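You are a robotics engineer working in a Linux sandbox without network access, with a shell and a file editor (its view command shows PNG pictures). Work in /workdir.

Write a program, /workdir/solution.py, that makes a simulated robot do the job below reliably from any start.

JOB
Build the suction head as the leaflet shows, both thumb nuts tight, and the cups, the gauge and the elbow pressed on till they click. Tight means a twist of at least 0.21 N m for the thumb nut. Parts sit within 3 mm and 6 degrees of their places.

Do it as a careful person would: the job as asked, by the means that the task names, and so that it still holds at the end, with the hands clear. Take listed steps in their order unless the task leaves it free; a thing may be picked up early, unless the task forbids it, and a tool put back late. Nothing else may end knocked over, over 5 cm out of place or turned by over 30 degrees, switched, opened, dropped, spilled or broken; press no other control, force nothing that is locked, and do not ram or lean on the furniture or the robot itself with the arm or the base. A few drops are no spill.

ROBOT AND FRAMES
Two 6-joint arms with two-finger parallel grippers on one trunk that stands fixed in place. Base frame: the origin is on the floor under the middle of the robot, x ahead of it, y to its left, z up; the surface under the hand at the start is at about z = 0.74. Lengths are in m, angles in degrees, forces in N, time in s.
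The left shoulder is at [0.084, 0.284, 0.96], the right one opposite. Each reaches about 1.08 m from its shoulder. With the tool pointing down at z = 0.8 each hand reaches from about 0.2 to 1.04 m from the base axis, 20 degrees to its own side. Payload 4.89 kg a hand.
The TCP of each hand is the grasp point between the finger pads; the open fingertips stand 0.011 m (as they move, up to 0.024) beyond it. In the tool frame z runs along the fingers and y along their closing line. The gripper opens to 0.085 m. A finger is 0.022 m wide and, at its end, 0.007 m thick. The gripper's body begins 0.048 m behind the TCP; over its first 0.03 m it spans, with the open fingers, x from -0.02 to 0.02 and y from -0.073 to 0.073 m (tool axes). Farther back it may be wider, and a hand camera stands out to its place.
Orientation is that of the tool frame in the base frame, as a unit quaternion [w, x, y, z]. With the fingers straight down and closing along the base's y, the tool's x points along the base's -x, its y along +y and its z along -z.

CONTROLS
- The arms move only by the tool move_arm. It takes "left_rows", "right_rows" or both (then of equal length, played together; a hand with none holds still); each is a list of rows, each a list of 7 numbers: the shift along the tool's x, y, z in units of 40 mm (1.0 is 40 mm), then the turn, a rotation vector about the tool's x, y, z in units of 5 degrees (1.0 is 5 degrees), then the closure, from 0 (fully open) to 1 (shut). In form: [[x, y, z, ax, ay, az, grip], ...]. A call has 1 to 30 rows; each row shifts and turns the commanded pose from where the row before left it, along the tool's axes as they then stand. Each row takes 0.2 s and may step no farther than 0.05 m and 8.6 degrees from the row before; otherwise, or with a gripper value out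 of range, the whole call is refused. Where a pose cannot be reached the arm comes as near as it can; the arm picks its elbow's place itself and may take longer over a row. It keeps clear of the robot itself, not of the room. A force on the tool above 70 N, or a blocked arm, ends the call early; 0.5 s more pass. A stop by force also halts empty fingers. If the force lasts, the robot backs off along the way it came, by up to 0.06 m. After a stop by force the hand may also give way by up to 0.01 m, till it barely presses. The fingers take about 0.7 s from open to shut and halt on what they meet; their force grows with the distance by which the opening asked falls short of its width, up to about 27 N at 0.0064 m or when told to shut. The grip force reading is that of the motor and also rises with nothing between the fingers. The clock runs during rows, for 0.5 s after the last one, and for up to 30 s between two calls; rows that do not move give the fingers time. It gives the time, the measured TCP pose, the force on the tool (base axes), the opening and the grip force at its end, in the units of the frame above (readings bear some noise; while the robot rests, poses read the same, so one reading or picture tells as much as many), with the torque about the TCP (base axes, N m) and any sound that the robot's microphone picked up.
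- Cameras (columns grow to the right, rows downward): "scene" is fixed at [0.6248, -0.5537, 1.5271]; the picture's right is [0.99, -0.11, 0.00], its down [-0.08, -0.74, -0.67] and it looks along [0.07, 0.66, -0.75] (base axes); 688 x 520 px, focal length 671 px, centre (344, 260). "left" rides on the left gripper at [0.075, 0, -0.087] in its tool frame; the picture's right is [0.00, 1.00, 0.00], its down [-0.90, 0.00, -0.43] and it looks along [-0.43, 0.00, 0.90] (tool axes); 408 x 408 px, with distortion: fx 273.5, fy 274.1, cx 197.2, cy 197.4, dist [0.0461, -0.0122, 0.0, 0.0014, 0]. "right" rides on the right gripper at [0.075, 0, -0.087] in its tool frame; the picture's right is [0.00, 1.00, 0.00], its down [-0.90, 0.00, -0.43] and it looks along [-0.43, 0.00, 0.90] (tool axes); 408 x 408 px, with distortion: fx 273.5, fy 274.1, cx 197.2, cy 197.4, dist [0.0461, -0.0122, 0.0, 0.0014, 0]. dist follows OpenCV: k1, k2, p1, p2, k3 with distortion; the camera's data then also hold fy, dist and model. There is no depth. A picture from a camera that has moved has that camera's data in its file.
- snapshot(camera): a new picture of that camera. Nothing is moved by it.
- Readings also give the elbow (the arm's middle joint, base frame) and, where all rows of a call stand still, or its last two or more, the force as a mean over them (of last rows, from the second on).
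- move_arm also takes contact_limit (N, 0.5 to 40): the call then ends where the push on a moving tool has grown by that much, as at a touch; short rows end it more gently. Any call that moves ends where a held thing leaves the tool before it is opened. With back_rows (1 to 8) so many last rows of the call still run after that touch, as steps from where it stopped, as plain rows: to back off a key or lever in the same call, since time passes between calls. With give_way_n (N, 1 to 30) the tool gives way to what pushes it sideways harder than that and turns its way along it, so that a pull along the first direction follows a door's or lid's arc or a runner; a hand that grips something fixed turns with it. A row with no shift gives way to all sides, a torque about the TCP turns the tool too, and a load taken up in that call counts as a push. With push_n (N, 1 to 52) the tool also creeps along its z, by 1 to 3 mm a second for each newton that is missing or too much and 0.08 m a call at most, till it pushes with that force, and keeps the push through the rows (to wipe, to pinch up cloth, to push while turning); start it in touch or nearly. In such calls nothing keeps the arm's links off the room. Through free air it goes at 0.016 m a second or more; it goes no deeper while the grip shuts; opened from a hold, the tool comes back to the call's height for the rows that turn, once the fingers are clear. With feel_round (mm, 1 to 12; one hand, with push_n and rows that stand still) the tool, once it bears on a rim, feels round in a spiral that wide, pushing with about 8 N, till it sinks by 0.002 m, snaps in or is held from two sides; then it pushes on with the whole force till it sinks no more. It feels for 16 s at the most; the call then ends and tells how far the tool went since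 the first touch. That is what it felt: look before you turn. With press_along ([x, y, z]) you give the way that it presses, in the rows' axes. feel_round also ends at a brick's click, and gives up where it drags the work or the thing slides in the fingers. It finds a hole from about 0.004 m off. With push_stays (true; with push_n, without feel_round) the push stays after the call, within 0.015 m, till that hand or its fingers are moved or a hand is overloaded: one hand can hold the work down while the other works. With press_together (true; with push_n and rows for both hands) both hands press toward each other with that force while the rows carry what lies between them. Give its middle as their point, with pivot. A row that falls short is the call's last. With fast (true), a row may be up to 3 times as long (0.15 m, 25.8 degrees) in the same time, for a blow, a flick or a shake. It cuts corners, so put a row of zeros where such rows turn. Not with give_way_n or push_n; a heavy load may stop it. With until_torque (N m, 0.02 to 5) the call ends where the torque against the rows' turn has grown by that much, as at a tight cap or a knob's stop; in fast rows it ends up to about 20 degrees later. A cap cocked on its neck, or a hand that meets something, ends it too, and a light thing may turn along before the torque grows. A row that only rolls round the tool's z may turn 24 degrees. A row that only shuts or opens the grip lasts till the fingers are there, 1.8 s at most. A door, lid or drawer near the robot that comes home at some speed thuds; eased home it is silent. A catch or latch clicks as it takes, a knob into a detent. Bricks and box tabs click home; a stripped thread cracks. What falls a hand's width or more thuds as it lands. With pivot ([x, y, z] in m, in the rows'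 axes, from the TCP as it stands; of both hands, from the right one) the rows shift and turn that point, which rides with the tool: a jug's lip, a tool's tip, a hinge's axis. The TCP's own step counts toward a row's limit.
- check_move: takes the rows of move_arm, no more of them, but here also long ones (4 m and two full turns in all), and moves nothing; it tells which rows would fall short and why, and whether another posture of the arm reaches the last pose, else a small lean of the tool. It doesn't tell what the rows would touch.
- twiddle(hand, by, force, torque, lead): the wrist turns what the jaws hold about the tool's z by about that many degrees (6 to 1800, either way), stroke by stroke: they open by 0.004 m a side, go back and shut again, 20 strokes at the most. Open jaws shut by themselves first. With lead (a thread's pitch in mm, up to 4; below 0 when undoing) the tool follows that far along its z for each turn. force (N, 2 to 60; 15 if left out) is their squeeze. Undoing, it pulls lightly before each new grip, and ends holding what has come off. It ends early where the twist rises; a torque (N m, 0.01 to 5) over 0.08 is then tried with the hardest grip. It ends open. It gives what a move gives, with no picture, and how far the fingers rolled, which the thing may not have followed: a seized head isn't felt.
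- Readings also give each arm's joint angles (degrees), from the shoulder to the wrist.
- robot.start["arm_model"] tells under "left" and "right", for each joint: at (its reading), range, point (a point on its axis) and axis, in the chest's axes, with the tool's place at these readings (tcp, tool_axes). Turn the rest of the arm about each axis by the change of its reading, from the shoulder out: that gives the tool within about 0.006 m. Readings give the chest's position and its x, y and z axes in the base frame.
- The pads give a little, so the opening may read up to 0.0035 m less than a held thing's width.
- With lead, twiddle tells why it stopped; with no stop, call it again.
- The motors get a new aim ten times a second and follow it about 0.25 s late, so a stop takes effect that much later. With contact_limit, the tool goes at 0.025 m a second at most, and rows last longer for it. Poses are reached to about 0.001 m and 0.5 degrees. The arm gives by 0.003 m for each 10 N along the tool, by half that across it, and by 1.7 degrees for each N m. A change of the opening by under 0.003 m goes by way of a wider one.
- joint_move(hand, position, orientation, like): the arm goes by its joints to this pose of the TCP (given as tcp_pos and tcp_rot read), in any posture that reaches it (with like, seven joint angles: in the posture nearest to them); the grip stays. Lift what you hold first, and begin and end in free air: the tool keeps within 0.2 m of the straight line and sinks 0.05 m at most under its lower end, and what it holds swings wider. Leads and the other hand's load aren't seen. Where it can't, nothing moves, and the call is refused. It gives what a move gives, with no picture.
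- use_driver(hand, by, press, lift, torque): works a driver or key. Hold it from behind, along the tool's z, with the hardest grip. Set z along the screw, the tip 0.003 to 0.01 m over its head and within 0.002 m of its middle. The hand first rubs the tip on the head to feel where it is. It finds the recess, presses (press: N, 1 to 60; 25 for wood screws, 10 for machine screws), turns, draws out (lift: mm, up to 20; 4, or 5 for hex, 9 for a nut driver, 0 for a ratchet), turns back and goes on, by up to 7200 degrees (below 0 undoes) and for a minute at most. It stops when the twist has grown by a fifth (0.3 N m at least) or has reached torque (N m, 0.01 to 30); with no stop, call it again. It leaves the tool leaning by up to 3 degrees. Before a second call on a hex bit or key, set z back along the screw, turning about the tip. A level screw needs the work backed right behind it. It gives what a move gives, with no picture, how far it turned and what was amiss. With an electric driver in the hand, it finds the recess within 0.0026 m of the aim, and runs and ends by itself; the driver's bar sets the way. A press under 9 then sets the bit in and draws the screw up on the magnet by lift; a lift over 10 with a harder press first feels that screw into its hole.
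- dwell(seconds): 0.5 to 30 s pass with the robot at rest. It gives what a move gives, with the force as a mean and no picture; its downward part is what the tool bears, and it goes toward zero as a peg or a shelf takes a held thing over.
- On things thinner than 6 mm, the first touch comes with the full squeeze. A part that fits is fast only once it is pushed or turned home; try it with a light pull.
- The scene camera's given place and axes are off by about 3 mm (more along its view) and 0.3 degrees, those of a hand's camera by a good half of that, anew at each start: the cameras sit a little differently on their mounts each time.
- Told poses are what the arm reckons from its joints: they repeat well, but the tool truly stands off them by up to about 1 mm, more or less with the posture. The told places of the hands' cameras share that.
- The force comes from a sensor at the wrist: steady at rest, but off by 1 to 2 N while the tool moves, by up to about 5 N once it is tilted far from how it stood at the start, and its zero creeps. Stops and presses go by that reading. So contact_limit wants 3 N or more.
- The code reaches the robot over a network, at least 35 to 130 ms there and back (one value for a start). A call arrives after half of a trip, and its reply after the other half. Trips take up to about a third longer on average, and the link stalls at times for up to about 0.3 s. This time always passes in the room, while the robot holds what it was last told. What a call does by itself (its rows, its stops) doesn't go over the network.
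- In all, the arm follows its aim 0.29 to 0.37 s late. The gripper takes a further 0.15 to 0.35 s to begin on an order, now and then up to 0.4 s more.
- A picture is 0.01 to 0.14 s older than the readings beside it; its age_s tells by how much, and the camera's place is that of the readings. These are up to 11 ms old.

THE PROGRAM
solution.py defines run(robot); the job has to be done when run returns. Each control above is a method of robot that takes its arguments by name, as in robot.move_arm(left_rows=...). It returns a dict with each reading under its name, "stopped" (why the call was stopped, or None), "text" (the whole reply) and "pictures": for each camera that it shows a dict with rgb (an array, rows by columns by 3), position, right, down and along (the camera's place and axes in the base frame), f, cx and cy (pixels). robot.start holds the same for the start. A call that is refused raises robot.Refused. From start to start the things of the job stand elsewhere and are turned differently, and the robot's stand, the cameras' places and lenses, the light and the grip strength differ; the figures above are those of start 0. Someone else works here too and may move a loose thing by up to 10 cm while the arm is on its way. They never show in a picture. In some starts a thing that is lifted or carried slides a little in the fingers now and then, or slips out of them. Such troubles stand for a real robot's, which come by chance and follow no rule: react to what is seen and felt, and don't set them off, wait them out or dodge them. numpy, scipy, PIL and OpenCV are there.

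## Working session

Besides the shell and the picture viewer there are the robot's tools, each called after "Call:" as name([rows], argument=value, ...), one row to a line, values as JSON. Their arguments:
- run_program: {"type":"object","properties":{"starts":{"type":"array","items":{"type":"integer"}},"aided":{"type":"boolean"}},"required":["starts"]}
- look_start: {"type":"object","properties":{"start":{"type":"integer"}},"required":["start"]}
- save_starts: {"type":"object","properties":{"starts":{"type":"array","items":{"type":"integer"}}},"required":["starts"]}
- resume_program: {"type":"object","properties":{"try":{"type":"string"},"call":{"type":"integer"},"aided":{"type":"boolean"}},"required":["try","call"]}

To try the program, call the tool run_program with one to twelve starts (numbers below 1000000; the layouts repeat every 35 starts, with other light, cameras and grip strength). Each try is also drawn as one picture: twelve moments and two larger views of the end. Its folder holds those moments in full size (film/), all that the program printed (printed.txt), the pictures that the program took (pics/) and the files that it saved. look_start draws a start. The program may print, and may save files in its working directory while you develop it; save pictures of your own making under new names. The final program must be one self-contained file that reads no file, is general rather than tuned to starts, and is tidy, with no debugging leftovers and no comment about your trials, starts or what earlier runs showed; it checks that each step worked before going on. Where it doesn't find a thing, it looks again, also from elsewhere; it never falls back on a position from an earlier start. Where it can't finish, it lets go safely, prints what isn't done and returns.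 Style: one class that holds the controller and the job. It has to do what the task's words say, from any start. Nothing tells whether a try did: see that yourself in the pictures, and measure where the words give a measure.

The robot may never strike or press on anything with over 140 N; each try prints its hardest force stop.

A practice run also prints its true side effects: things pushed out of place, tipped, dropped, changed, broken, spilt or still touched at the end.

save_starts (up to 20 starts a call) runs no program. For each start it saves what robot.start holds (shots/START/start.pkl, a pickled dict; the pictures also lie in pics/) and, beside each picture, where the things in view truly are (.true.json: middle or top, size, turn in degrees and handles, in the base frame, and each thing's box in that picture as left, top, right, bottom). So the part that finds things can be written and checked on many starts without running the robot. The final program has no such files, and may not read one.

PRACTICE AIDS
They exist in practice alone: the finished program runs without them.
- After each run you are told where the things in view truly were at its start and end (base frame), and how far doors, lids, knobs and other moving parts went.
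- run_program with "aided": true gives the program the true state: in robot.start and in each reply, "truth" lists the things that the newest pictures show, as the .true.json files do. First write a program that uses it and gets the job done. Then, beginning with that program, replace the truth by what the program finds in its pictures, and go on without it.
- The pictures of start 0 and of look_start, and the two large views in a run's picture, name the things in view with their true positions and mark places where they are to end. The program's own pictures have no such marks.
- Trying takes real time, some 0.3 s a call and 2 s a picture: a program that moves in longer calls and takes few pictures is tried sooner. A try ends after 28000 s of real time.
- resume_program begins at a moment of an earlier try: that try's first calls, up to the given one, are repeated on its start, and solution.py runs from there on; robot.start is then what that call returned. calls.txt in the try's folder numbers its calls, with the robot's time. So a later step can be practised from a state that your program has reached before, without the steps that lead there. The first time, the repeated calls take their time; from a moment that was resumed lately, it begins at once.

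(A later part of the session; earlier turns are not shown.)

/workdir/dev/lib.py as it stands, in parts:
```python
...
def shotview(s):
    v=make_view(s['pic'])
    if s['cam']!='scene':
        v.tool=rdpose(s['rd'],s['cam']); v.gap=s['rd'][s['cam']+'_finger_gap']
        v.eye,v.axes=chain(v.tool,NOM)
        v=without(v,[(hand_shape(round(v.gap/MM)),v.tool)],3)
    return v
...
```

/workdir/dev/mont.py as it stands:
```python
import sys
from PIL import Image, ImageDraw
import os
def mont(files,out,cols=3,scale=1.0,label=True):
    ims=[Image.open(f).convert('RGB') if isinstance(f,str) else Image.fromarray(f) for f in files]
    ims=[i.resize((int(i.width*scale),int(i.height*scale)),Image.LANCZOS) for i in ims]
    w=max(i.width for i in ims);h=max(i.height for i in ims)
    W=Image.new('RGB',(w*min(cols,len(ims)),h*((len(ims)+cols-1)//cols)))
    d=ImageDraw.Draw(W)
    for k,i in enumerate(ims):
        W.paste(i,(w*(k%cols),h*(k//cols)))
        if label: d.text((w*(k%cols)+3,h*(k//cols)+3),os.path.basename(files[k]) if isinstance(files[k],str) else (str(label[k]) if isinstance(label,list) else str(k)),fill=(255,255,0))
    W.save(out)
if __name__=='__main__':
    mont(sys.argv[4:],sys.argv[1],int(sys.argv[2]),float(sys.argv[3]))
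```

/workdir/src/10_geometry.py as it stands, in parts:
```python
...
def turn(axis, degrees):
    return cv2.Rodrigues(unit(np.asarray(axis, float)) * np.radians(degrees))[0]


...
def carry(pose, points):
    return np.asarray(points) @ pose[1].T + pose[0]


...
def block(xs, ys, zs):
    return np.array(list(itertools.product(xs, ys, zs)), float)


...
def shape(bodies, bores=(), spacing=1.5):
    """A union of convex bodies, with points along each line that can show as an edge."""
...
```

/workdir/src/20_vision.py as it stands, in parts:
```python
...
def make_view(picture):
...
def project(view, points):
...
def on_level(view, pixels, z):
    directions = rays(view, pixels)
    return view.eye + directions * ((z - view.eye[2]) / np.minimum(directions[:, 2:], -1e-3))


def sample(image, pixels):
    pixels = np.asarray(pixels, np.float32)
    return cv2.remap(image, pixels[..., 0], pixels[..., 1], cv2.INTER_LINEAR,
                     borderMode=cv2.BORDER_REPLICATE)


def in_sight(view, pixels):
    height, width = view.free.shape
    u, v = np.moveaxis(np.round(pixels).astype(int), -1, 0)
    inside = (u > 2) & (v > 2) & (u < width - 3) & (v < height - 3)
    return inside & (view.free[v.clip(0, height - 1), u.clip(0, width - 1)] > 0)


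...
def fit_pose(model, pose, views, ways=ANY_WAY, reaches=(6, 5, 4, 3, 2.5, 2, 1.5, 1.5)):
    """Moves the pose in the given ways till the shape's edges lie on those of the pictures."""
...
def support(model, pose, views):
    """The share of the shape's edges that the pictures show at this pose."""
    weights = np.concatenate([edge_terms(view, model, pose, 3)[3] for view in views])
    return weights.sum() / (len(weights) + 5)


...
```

View /workdir/v/s3.png

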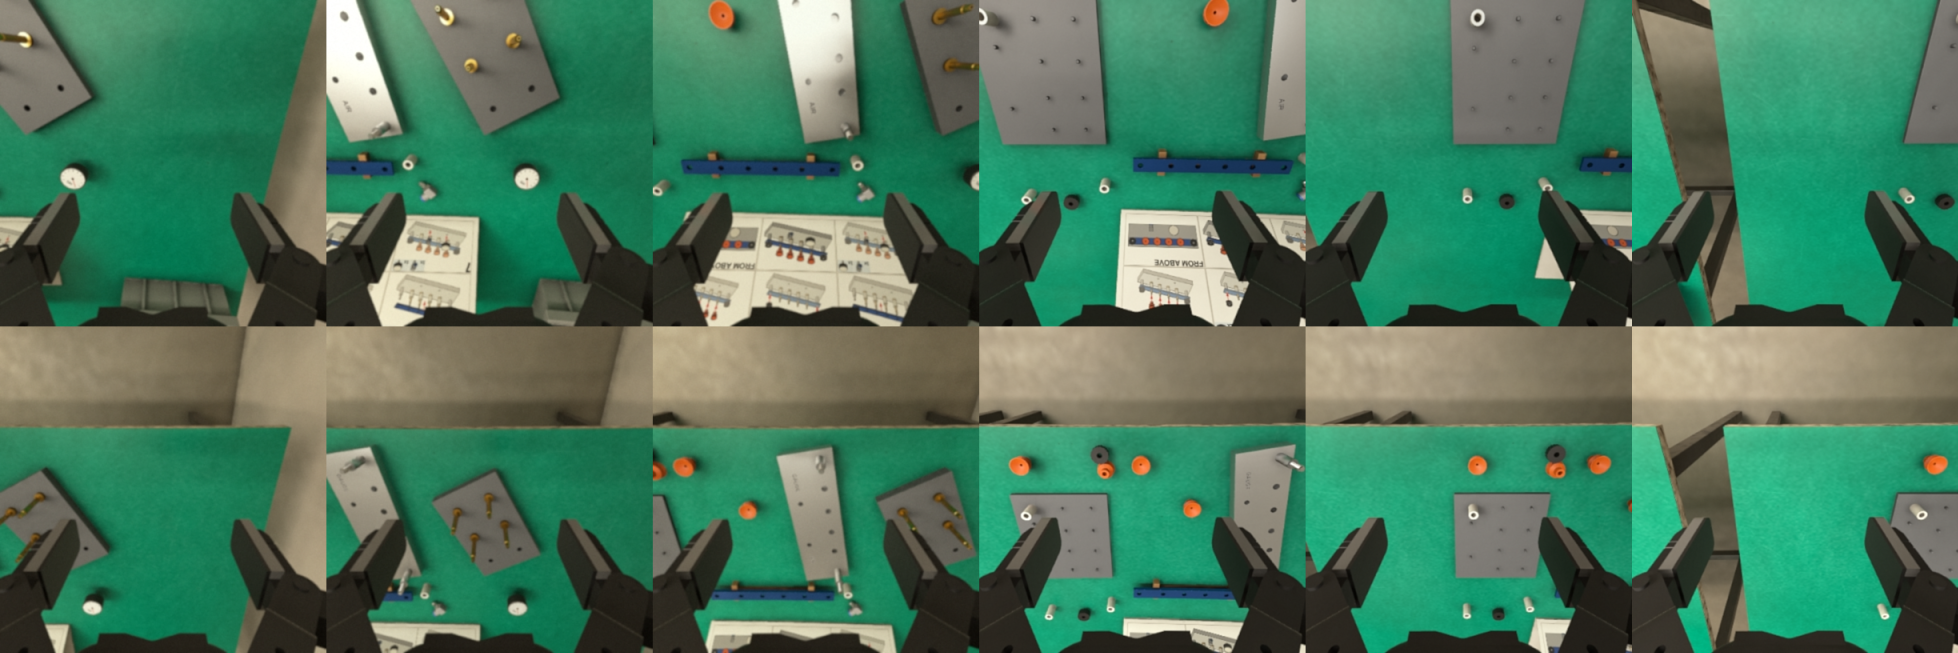

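View /workdir/start0/pics/000_scene.png

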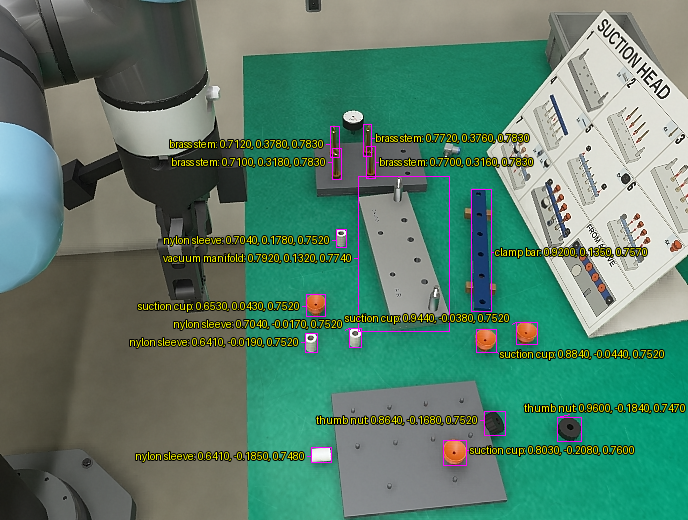

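```bash
cd /workdir && python -c "
exec(open('/workdir/dev/lib.py').read())
import json
for s in (0,3):
    st=pickle.load(open(f'shots/{s}/start.pkl','rb'))
    print([k for k in st.keys()])
    names=set()
    for c in ('scene','left','right'):
        T=json.load(open(f'shots/{s}/pics/000_{c}.true.json'))
        print(c,T.keys(),[t['name'] for t in T['things']])
print(st['arm_model'])
"; ls runs/008_start3; cat runs/008_start3/printed.txt | head
```

```text
['stopped', 'text', 't', 'left_tcp_pos', 'left_tcp_rot', 'left_wrist_force', 'left_moment', 'left_finger_gap', 'left_finger_force', 'left_joint angles', 'left_elbow', 'right_tcp_pos', 'right_tcp_rot', 'right_wrist_force', 'right_moment', 'right_finger_gap', 'right_finger_force', 'right_joint angles', 'right_elbow', 'chest position', 'chest axes', 'pictures', 'arm_model']
scene dict_keys(['time_s', 'things']) ['vacuum manifold', 'brass stem', 'nylon sleeve', 'brass stem', 'nylon sleeve', 'brass stem', 'nylon sleeve', 'brass stem', 'nylon sleeve', 'clamp bar', 'suction cup', 'suction cup', 'suction cup', 'suction cup', 'thumb nut', 'thumb nut']
left dict_keys(['time_s', 'things']) ['vacuum manifold', 'brass stem', 'nylon sleeve', 'brass stem', 'nylon sleeve', 'brass stem', 'nylon sleeve', 'brass stem', 'nylon sleeve', 'clamp bar', 'suction cup', 'suction cup', 'suction cup', 'suction cup', 'thumb nut', 'thumb nut']
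right dict_keys(['time_s', 'things']) ['vacuum manifold', 'brass stem', 'nylon sleeve', 'brass stem', 'nylon sleeve', 'brass stem', 'nylon sleeve', 'brass stem', 'nylon sleeve', 'clamp bar', 'suction cup', 'suction cup', 'suction cup', 'suction cup', 'thumb nut', 'thumb nut']
['stopped', 'text', 't', 'left_tcp_pos', 'left_tcp_rot', 'left_wrist_force', 'left_moment', 'left_finger_gap', 'left_finger_force', 'left_joint angles', 'left_elbow', 'right_tcp_pos', 'right_tcp_rot', 'right_wrist_force', 'right_moment', 'right_finger_gap', 'right_finger_force', 'right_joint angles', 'right_elbow', 'chest position', 'chest axes', 'pictures', 'arm_model']
scene dict_keys(['time_s', 'things']) ['vacuum manifold', 'brass stem', 'nylon sleeve', 'brass stem', 'nylon sleeve', 'brass stem', 'nylon sleeve', 'brass stem', 'nylon sleeve', 'clamp bar', 'suction cup', 'suction cup', 'suction cup', 'suction cup', 'thumb nut', 'thumb nut']
left dict_keys(['time_s', 'things']) ['vacuum manifold', 'brass stem', 'nylon sleeve', 'brass stem', 'nylon sleeve', 'brass stem', 'nylon sleeve', 'brass stem', 'nylon sleeve', 'clamp bar', 'suction cup', 'suction cup', 'suction cup', 'suction cup', 'thumb nut', 'thumb nut']
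right dict_keys(['time_s', 'things']) ['vacuum manifold', 'brass stem', 'nylon sleeve', 'brass stem', 'nylon sleeve', 'brass stem', 'nylon sleeve', 'brass stem', 'nylon sleeve', 'clamp bar', 'suction cup', 'suction cup', 'suction cup', 'suction cup', 'thumb nut', 'thumb nut']
{'left': {'at': [3.54, 2.82, 0.0, 97.62, 100.45, 90.07, 3.57], 'range': [[-170.0, 170.0], [-95.0, 112.0], [0.0, 0.0], [2.0, 164.0], [-66.0, 273.0], [-170.0, 170.0], [-175.0, 175.0]], 'point': [[0.06, 0.42, 0.0], [0.0515, 0.2823, 0.0], [0.0515, 0.2823, 0.0], [0.0804, 0.4117, 0.4245], [0.4652, 0.3879, 0.3535], [0.4574, 0.2612, 0.3535], [0.5572, 0.2551, 0.2535]], 'axis': [[0.0, 0.0, -1.0], [0.0617, 0.9981, 0.0], [0.0, 0.0, 0.0], [0.0617, 0.9981, 0.0], [-0.0617, -0.9981, 0.0], [0.9981, -0.0617, 0.0003], [-0.0003, -0.0012, 1.0]], 'slides': [False, False, False, False, False, False, False], 'tcp': [0.5573, 0.2553, 0.1115], 'tool_axes': [[-1.0, -0.0005, -0.0003], [-0.0006, 1.0, 0.0012], [0.0003, 0.0012, -1.0]]}, 'right': {'at': [16.83, 9.11, 0.0, 95.57, 104.7, 89.96, 16.85], 'range': [[-170.0, 170.0], [-95.0, 112.0], [0.0, 0.0], [2.0, 164.0], [-66.0, 273.0], [-170.0, 170.0], [-175.0, 175.0]], 'point': [[0.06, -0.42, 0.0], [0.0201, -0.2879, 0.0], [0.0201, -0.2879, 0.0], [0.1224, -0.3938, 0.4196], [0.4854, -0.2841, 0.3203], [0.4486, -0.1625, 0.3203], [0.5443, -0.1335, 0.2203]], 'axis': [[0.0, 0.0, 1.0], [-0.2895, 0.9572, 0.0], [0.0, 0.0, 0.0], [-0.2895, 0.9572, 0.0], [0.2895, -0.9572, 0.0], [-0.9572, -0.2895, -0.0003], [0.0001, 0.0007, -1.0]], 'slides': [False, False, False, False, False, False, False], 'tcp': [0.5443, -0.1334, 0.0783], 'tool_axes': [[-1.0, 0.0004, -0.0001], [0.0004, 1.0, 0.0007], [0.0001, 0.0007, -1.0]]}}
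calls.txt
film
film.png
pics
printed.txt
shots.pkl
solution.py
```

```bash
cd /workdir
cat > dev/t1.py <<'EOF'
exec(open('/workdir/dev/lib.py').read())
ims=[];lab=[]
xs=np.arange(0.36,1.3,0.002); ys=np.arange(-0.75,0.8,0.002)
G=np.stack(np.meshgrid(xs,ys,[0.747],indexing='ij'),-1)[:,:,0]
for s in (0,1,2,3,5,8,9,14,17,20,21,23):
    V=[shotview(x) for x in pickle.load(open(f'runs/008_start{s}/shots.pkl','rb'))]
    num=0;den=0;col=0
    for v in V:
        r,g,b=np.moveaxis(v.rgb,-1,0)
        green=((g-r)/(g+r+10)>0.1)&(g>b)
        px=project(v,G); ok=in_sight(v,px)
        num=num+sample((~green).astype(np.float32),px)*ok; den=den+ok; col=col+sample(v.rgb,px)*ok[...,None]
    f=num/np.maximum(den,1); col=col/np.maximum(den,1)[...,None]
    im=np.where((f>0.8)[...,None],col,np.array([0,30,0])+den[...,None]*np.array([0,12,0]))
    ims.append(im[::-1,::-1].astype(np.uint8)); lab.append(s)
mont(ims,'v/a.png',3,0.85,lab)
EOF
python dev/t1.py
```

```text
(no output)
```

View /workdir/v/a.png

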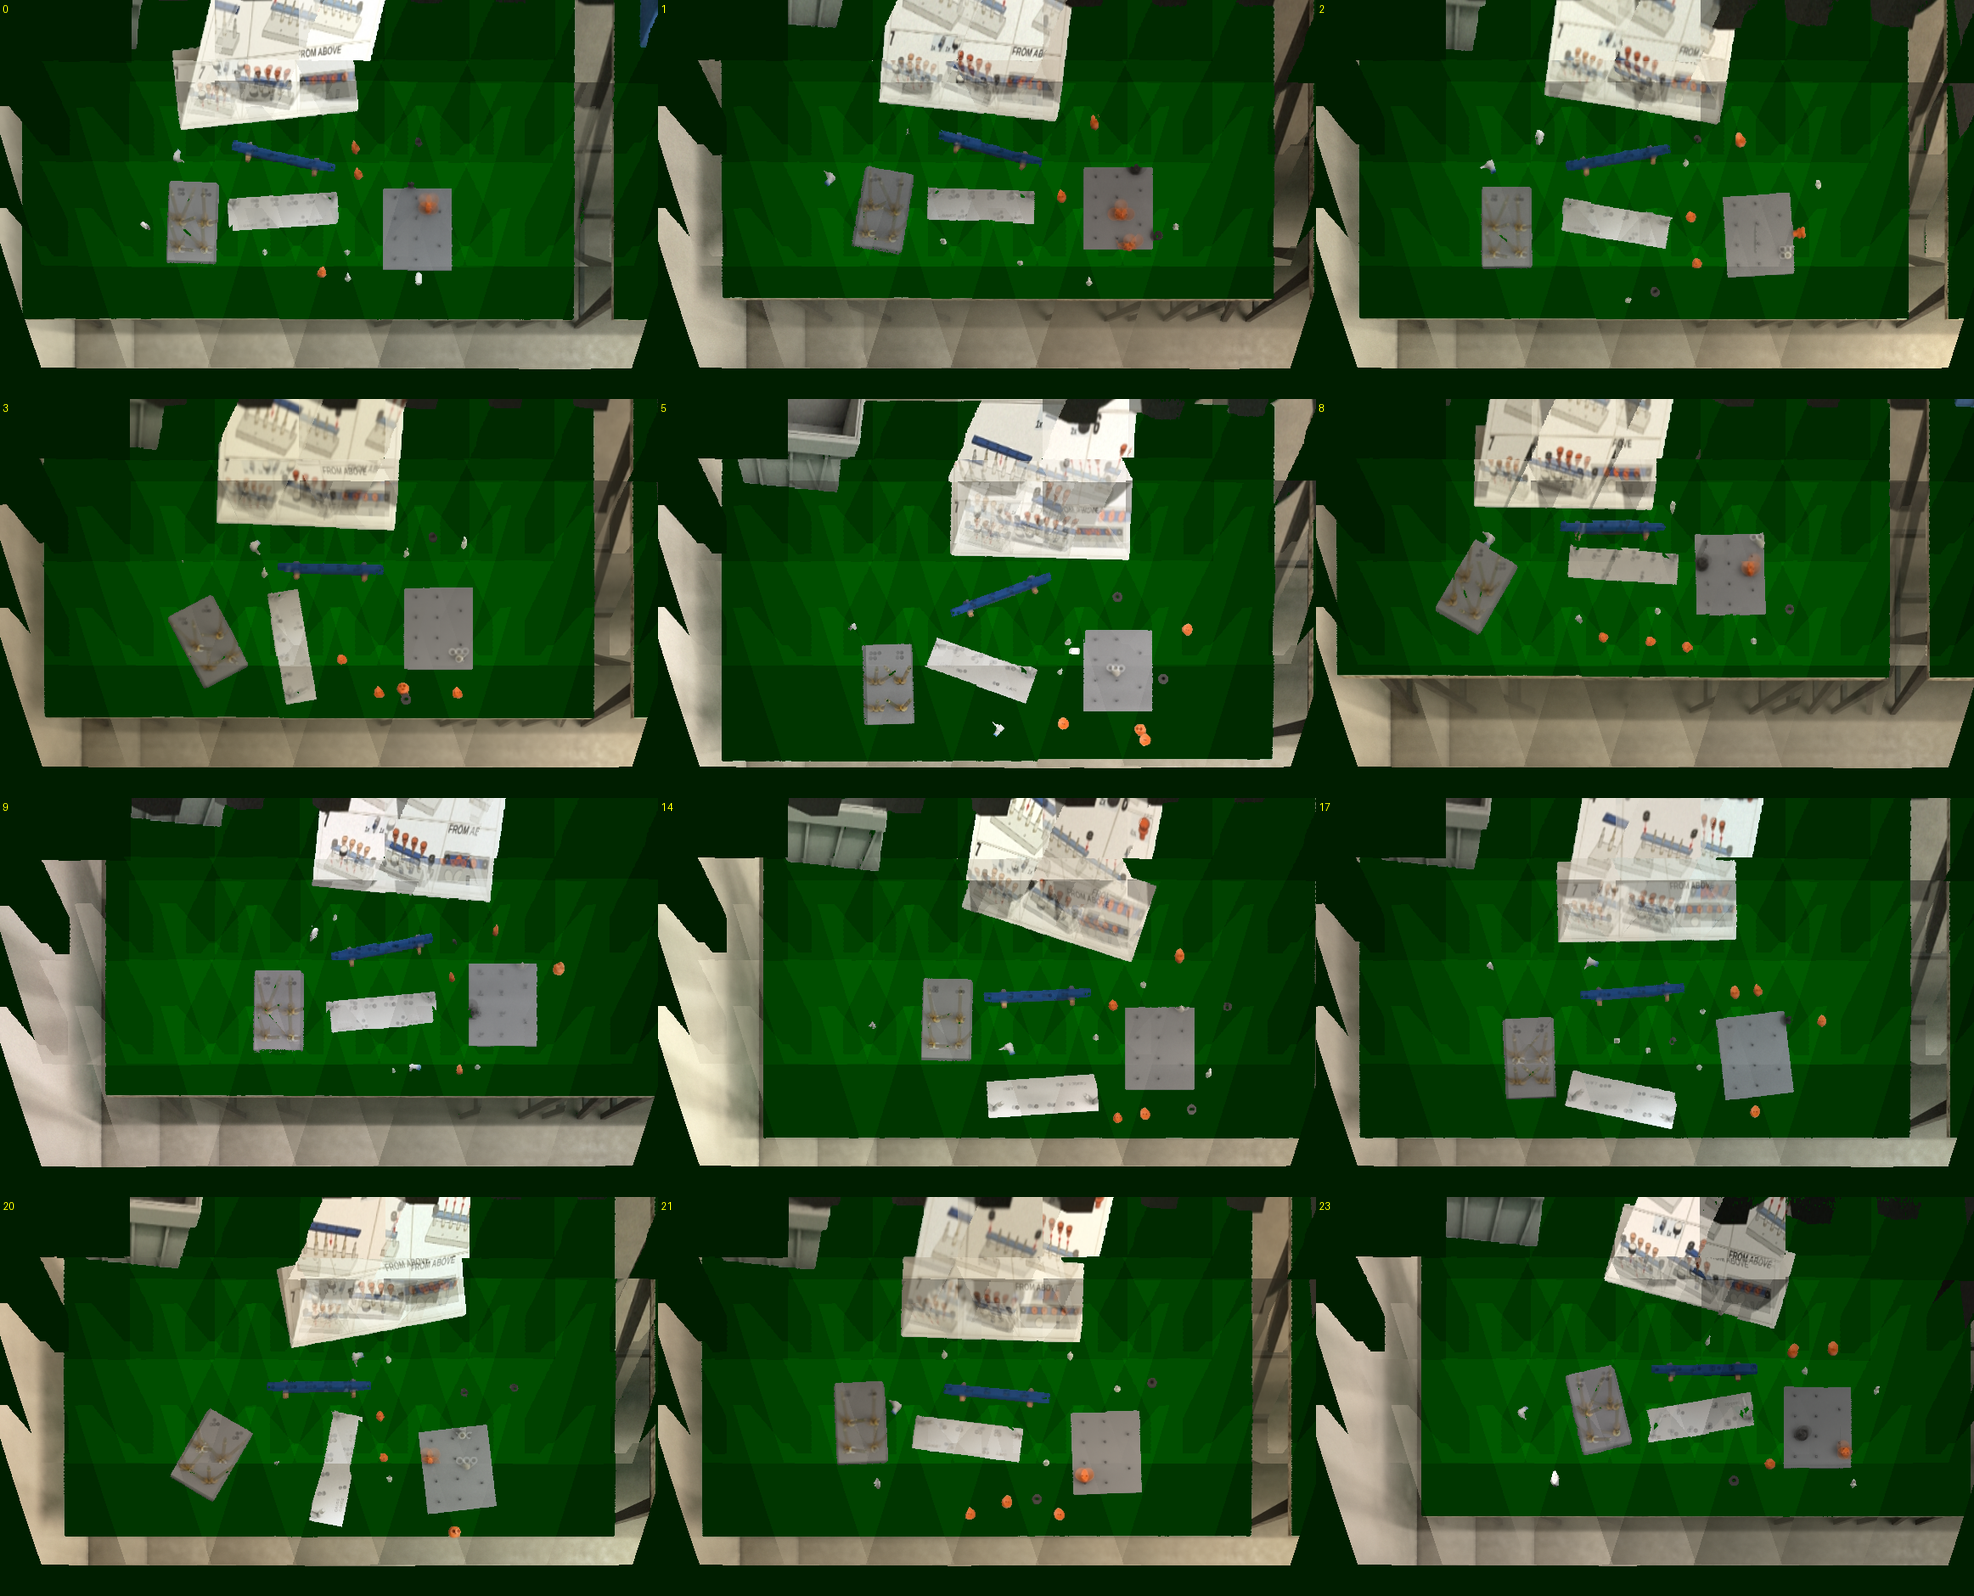

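```bash
cd /workdir && cat > dev/t2.py <<'EOF'
exec(open('/workdir/dev/lib.py').read())
st=pickle.load(open('shots/0/start.pkl','rb')); v=make_view(st['pictures']['scene'])
print(on_level(v,[(594,337),(493,160)],0.742),on_level(v,[(603,10)],1.005))
V=[shotview(x) for x in pickle.load(open(f'runs/008_start3/shots.pkl','rb'))]
def ortho(v,pose,z,hx,hy,k=2.5):
    xs=np.arange(-hx,hx,1/k); ys=np.arange(-hy,hy,1/k)
    G=np.stack(np.meshgrid(xs,ys[::-1],[z]),-1)[:,:,0]*MM
    im=np.ascontiguousarray(sample(v.rgb,project(v,carry(pose,G))).astype(np.uint8))
    for x in range(-200,201,20):
        for y in range(-200,201,20):
            cv2.circle(im,(int((x+hx)*k),int((hy-y)*k)),1+(x==y==0),(255,0,255),-1)
    return im
pl=shape([block((-95,95),(-80,80),(0,8))],spacing=3)
p=(np.array([0.757,-0.232,0.74]),turn(Z,0))
p=fit_pose(pl,p,V,LEVEL,(10,8,6,5,4,3,2,2)); print(p,support(pl,p,V))
ims=[ortho(V[i],p,8,110,90) for i in (7,3)]
bar=(np.array([0.897,0.02,0.754]),turn(Z,90)); bar=fit_pose(SHAPES['bar'],bar,V,LEVEL,(10,8,6,5,4,3,2,2)); print(bar)
ims+=[ortho(V[7],bar,0,140,40,2),ortho(V[10],bar,0,140,40,2)]
mont(ims,'v/a.png',2)
EOF
python dev/t2.py
```

```text
[[ 1.0367 -0.0411  0.742 ]
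 [ 0.9922  0.3545  0.742 ]] [[1.1311 0.3858 1.005 ]]
(array([ 0.7603, -0.2326,  0.74  ]), array([[ 1.    , -0.0029,  0.    ],
       [ 0.0029,  1.    ,  0.    ],
       [ 0.    ,  0.    ,  1.    ]])) 0.4603215017819431
(array([0.8934, 0.0201, 0.7546]), array([[ 0.0232, -0.9997,  0.    ],
       [ 0.9997,  0.0232,  0.    ],
       [ 0.    ,  0.    ,  1.    ]]))
```

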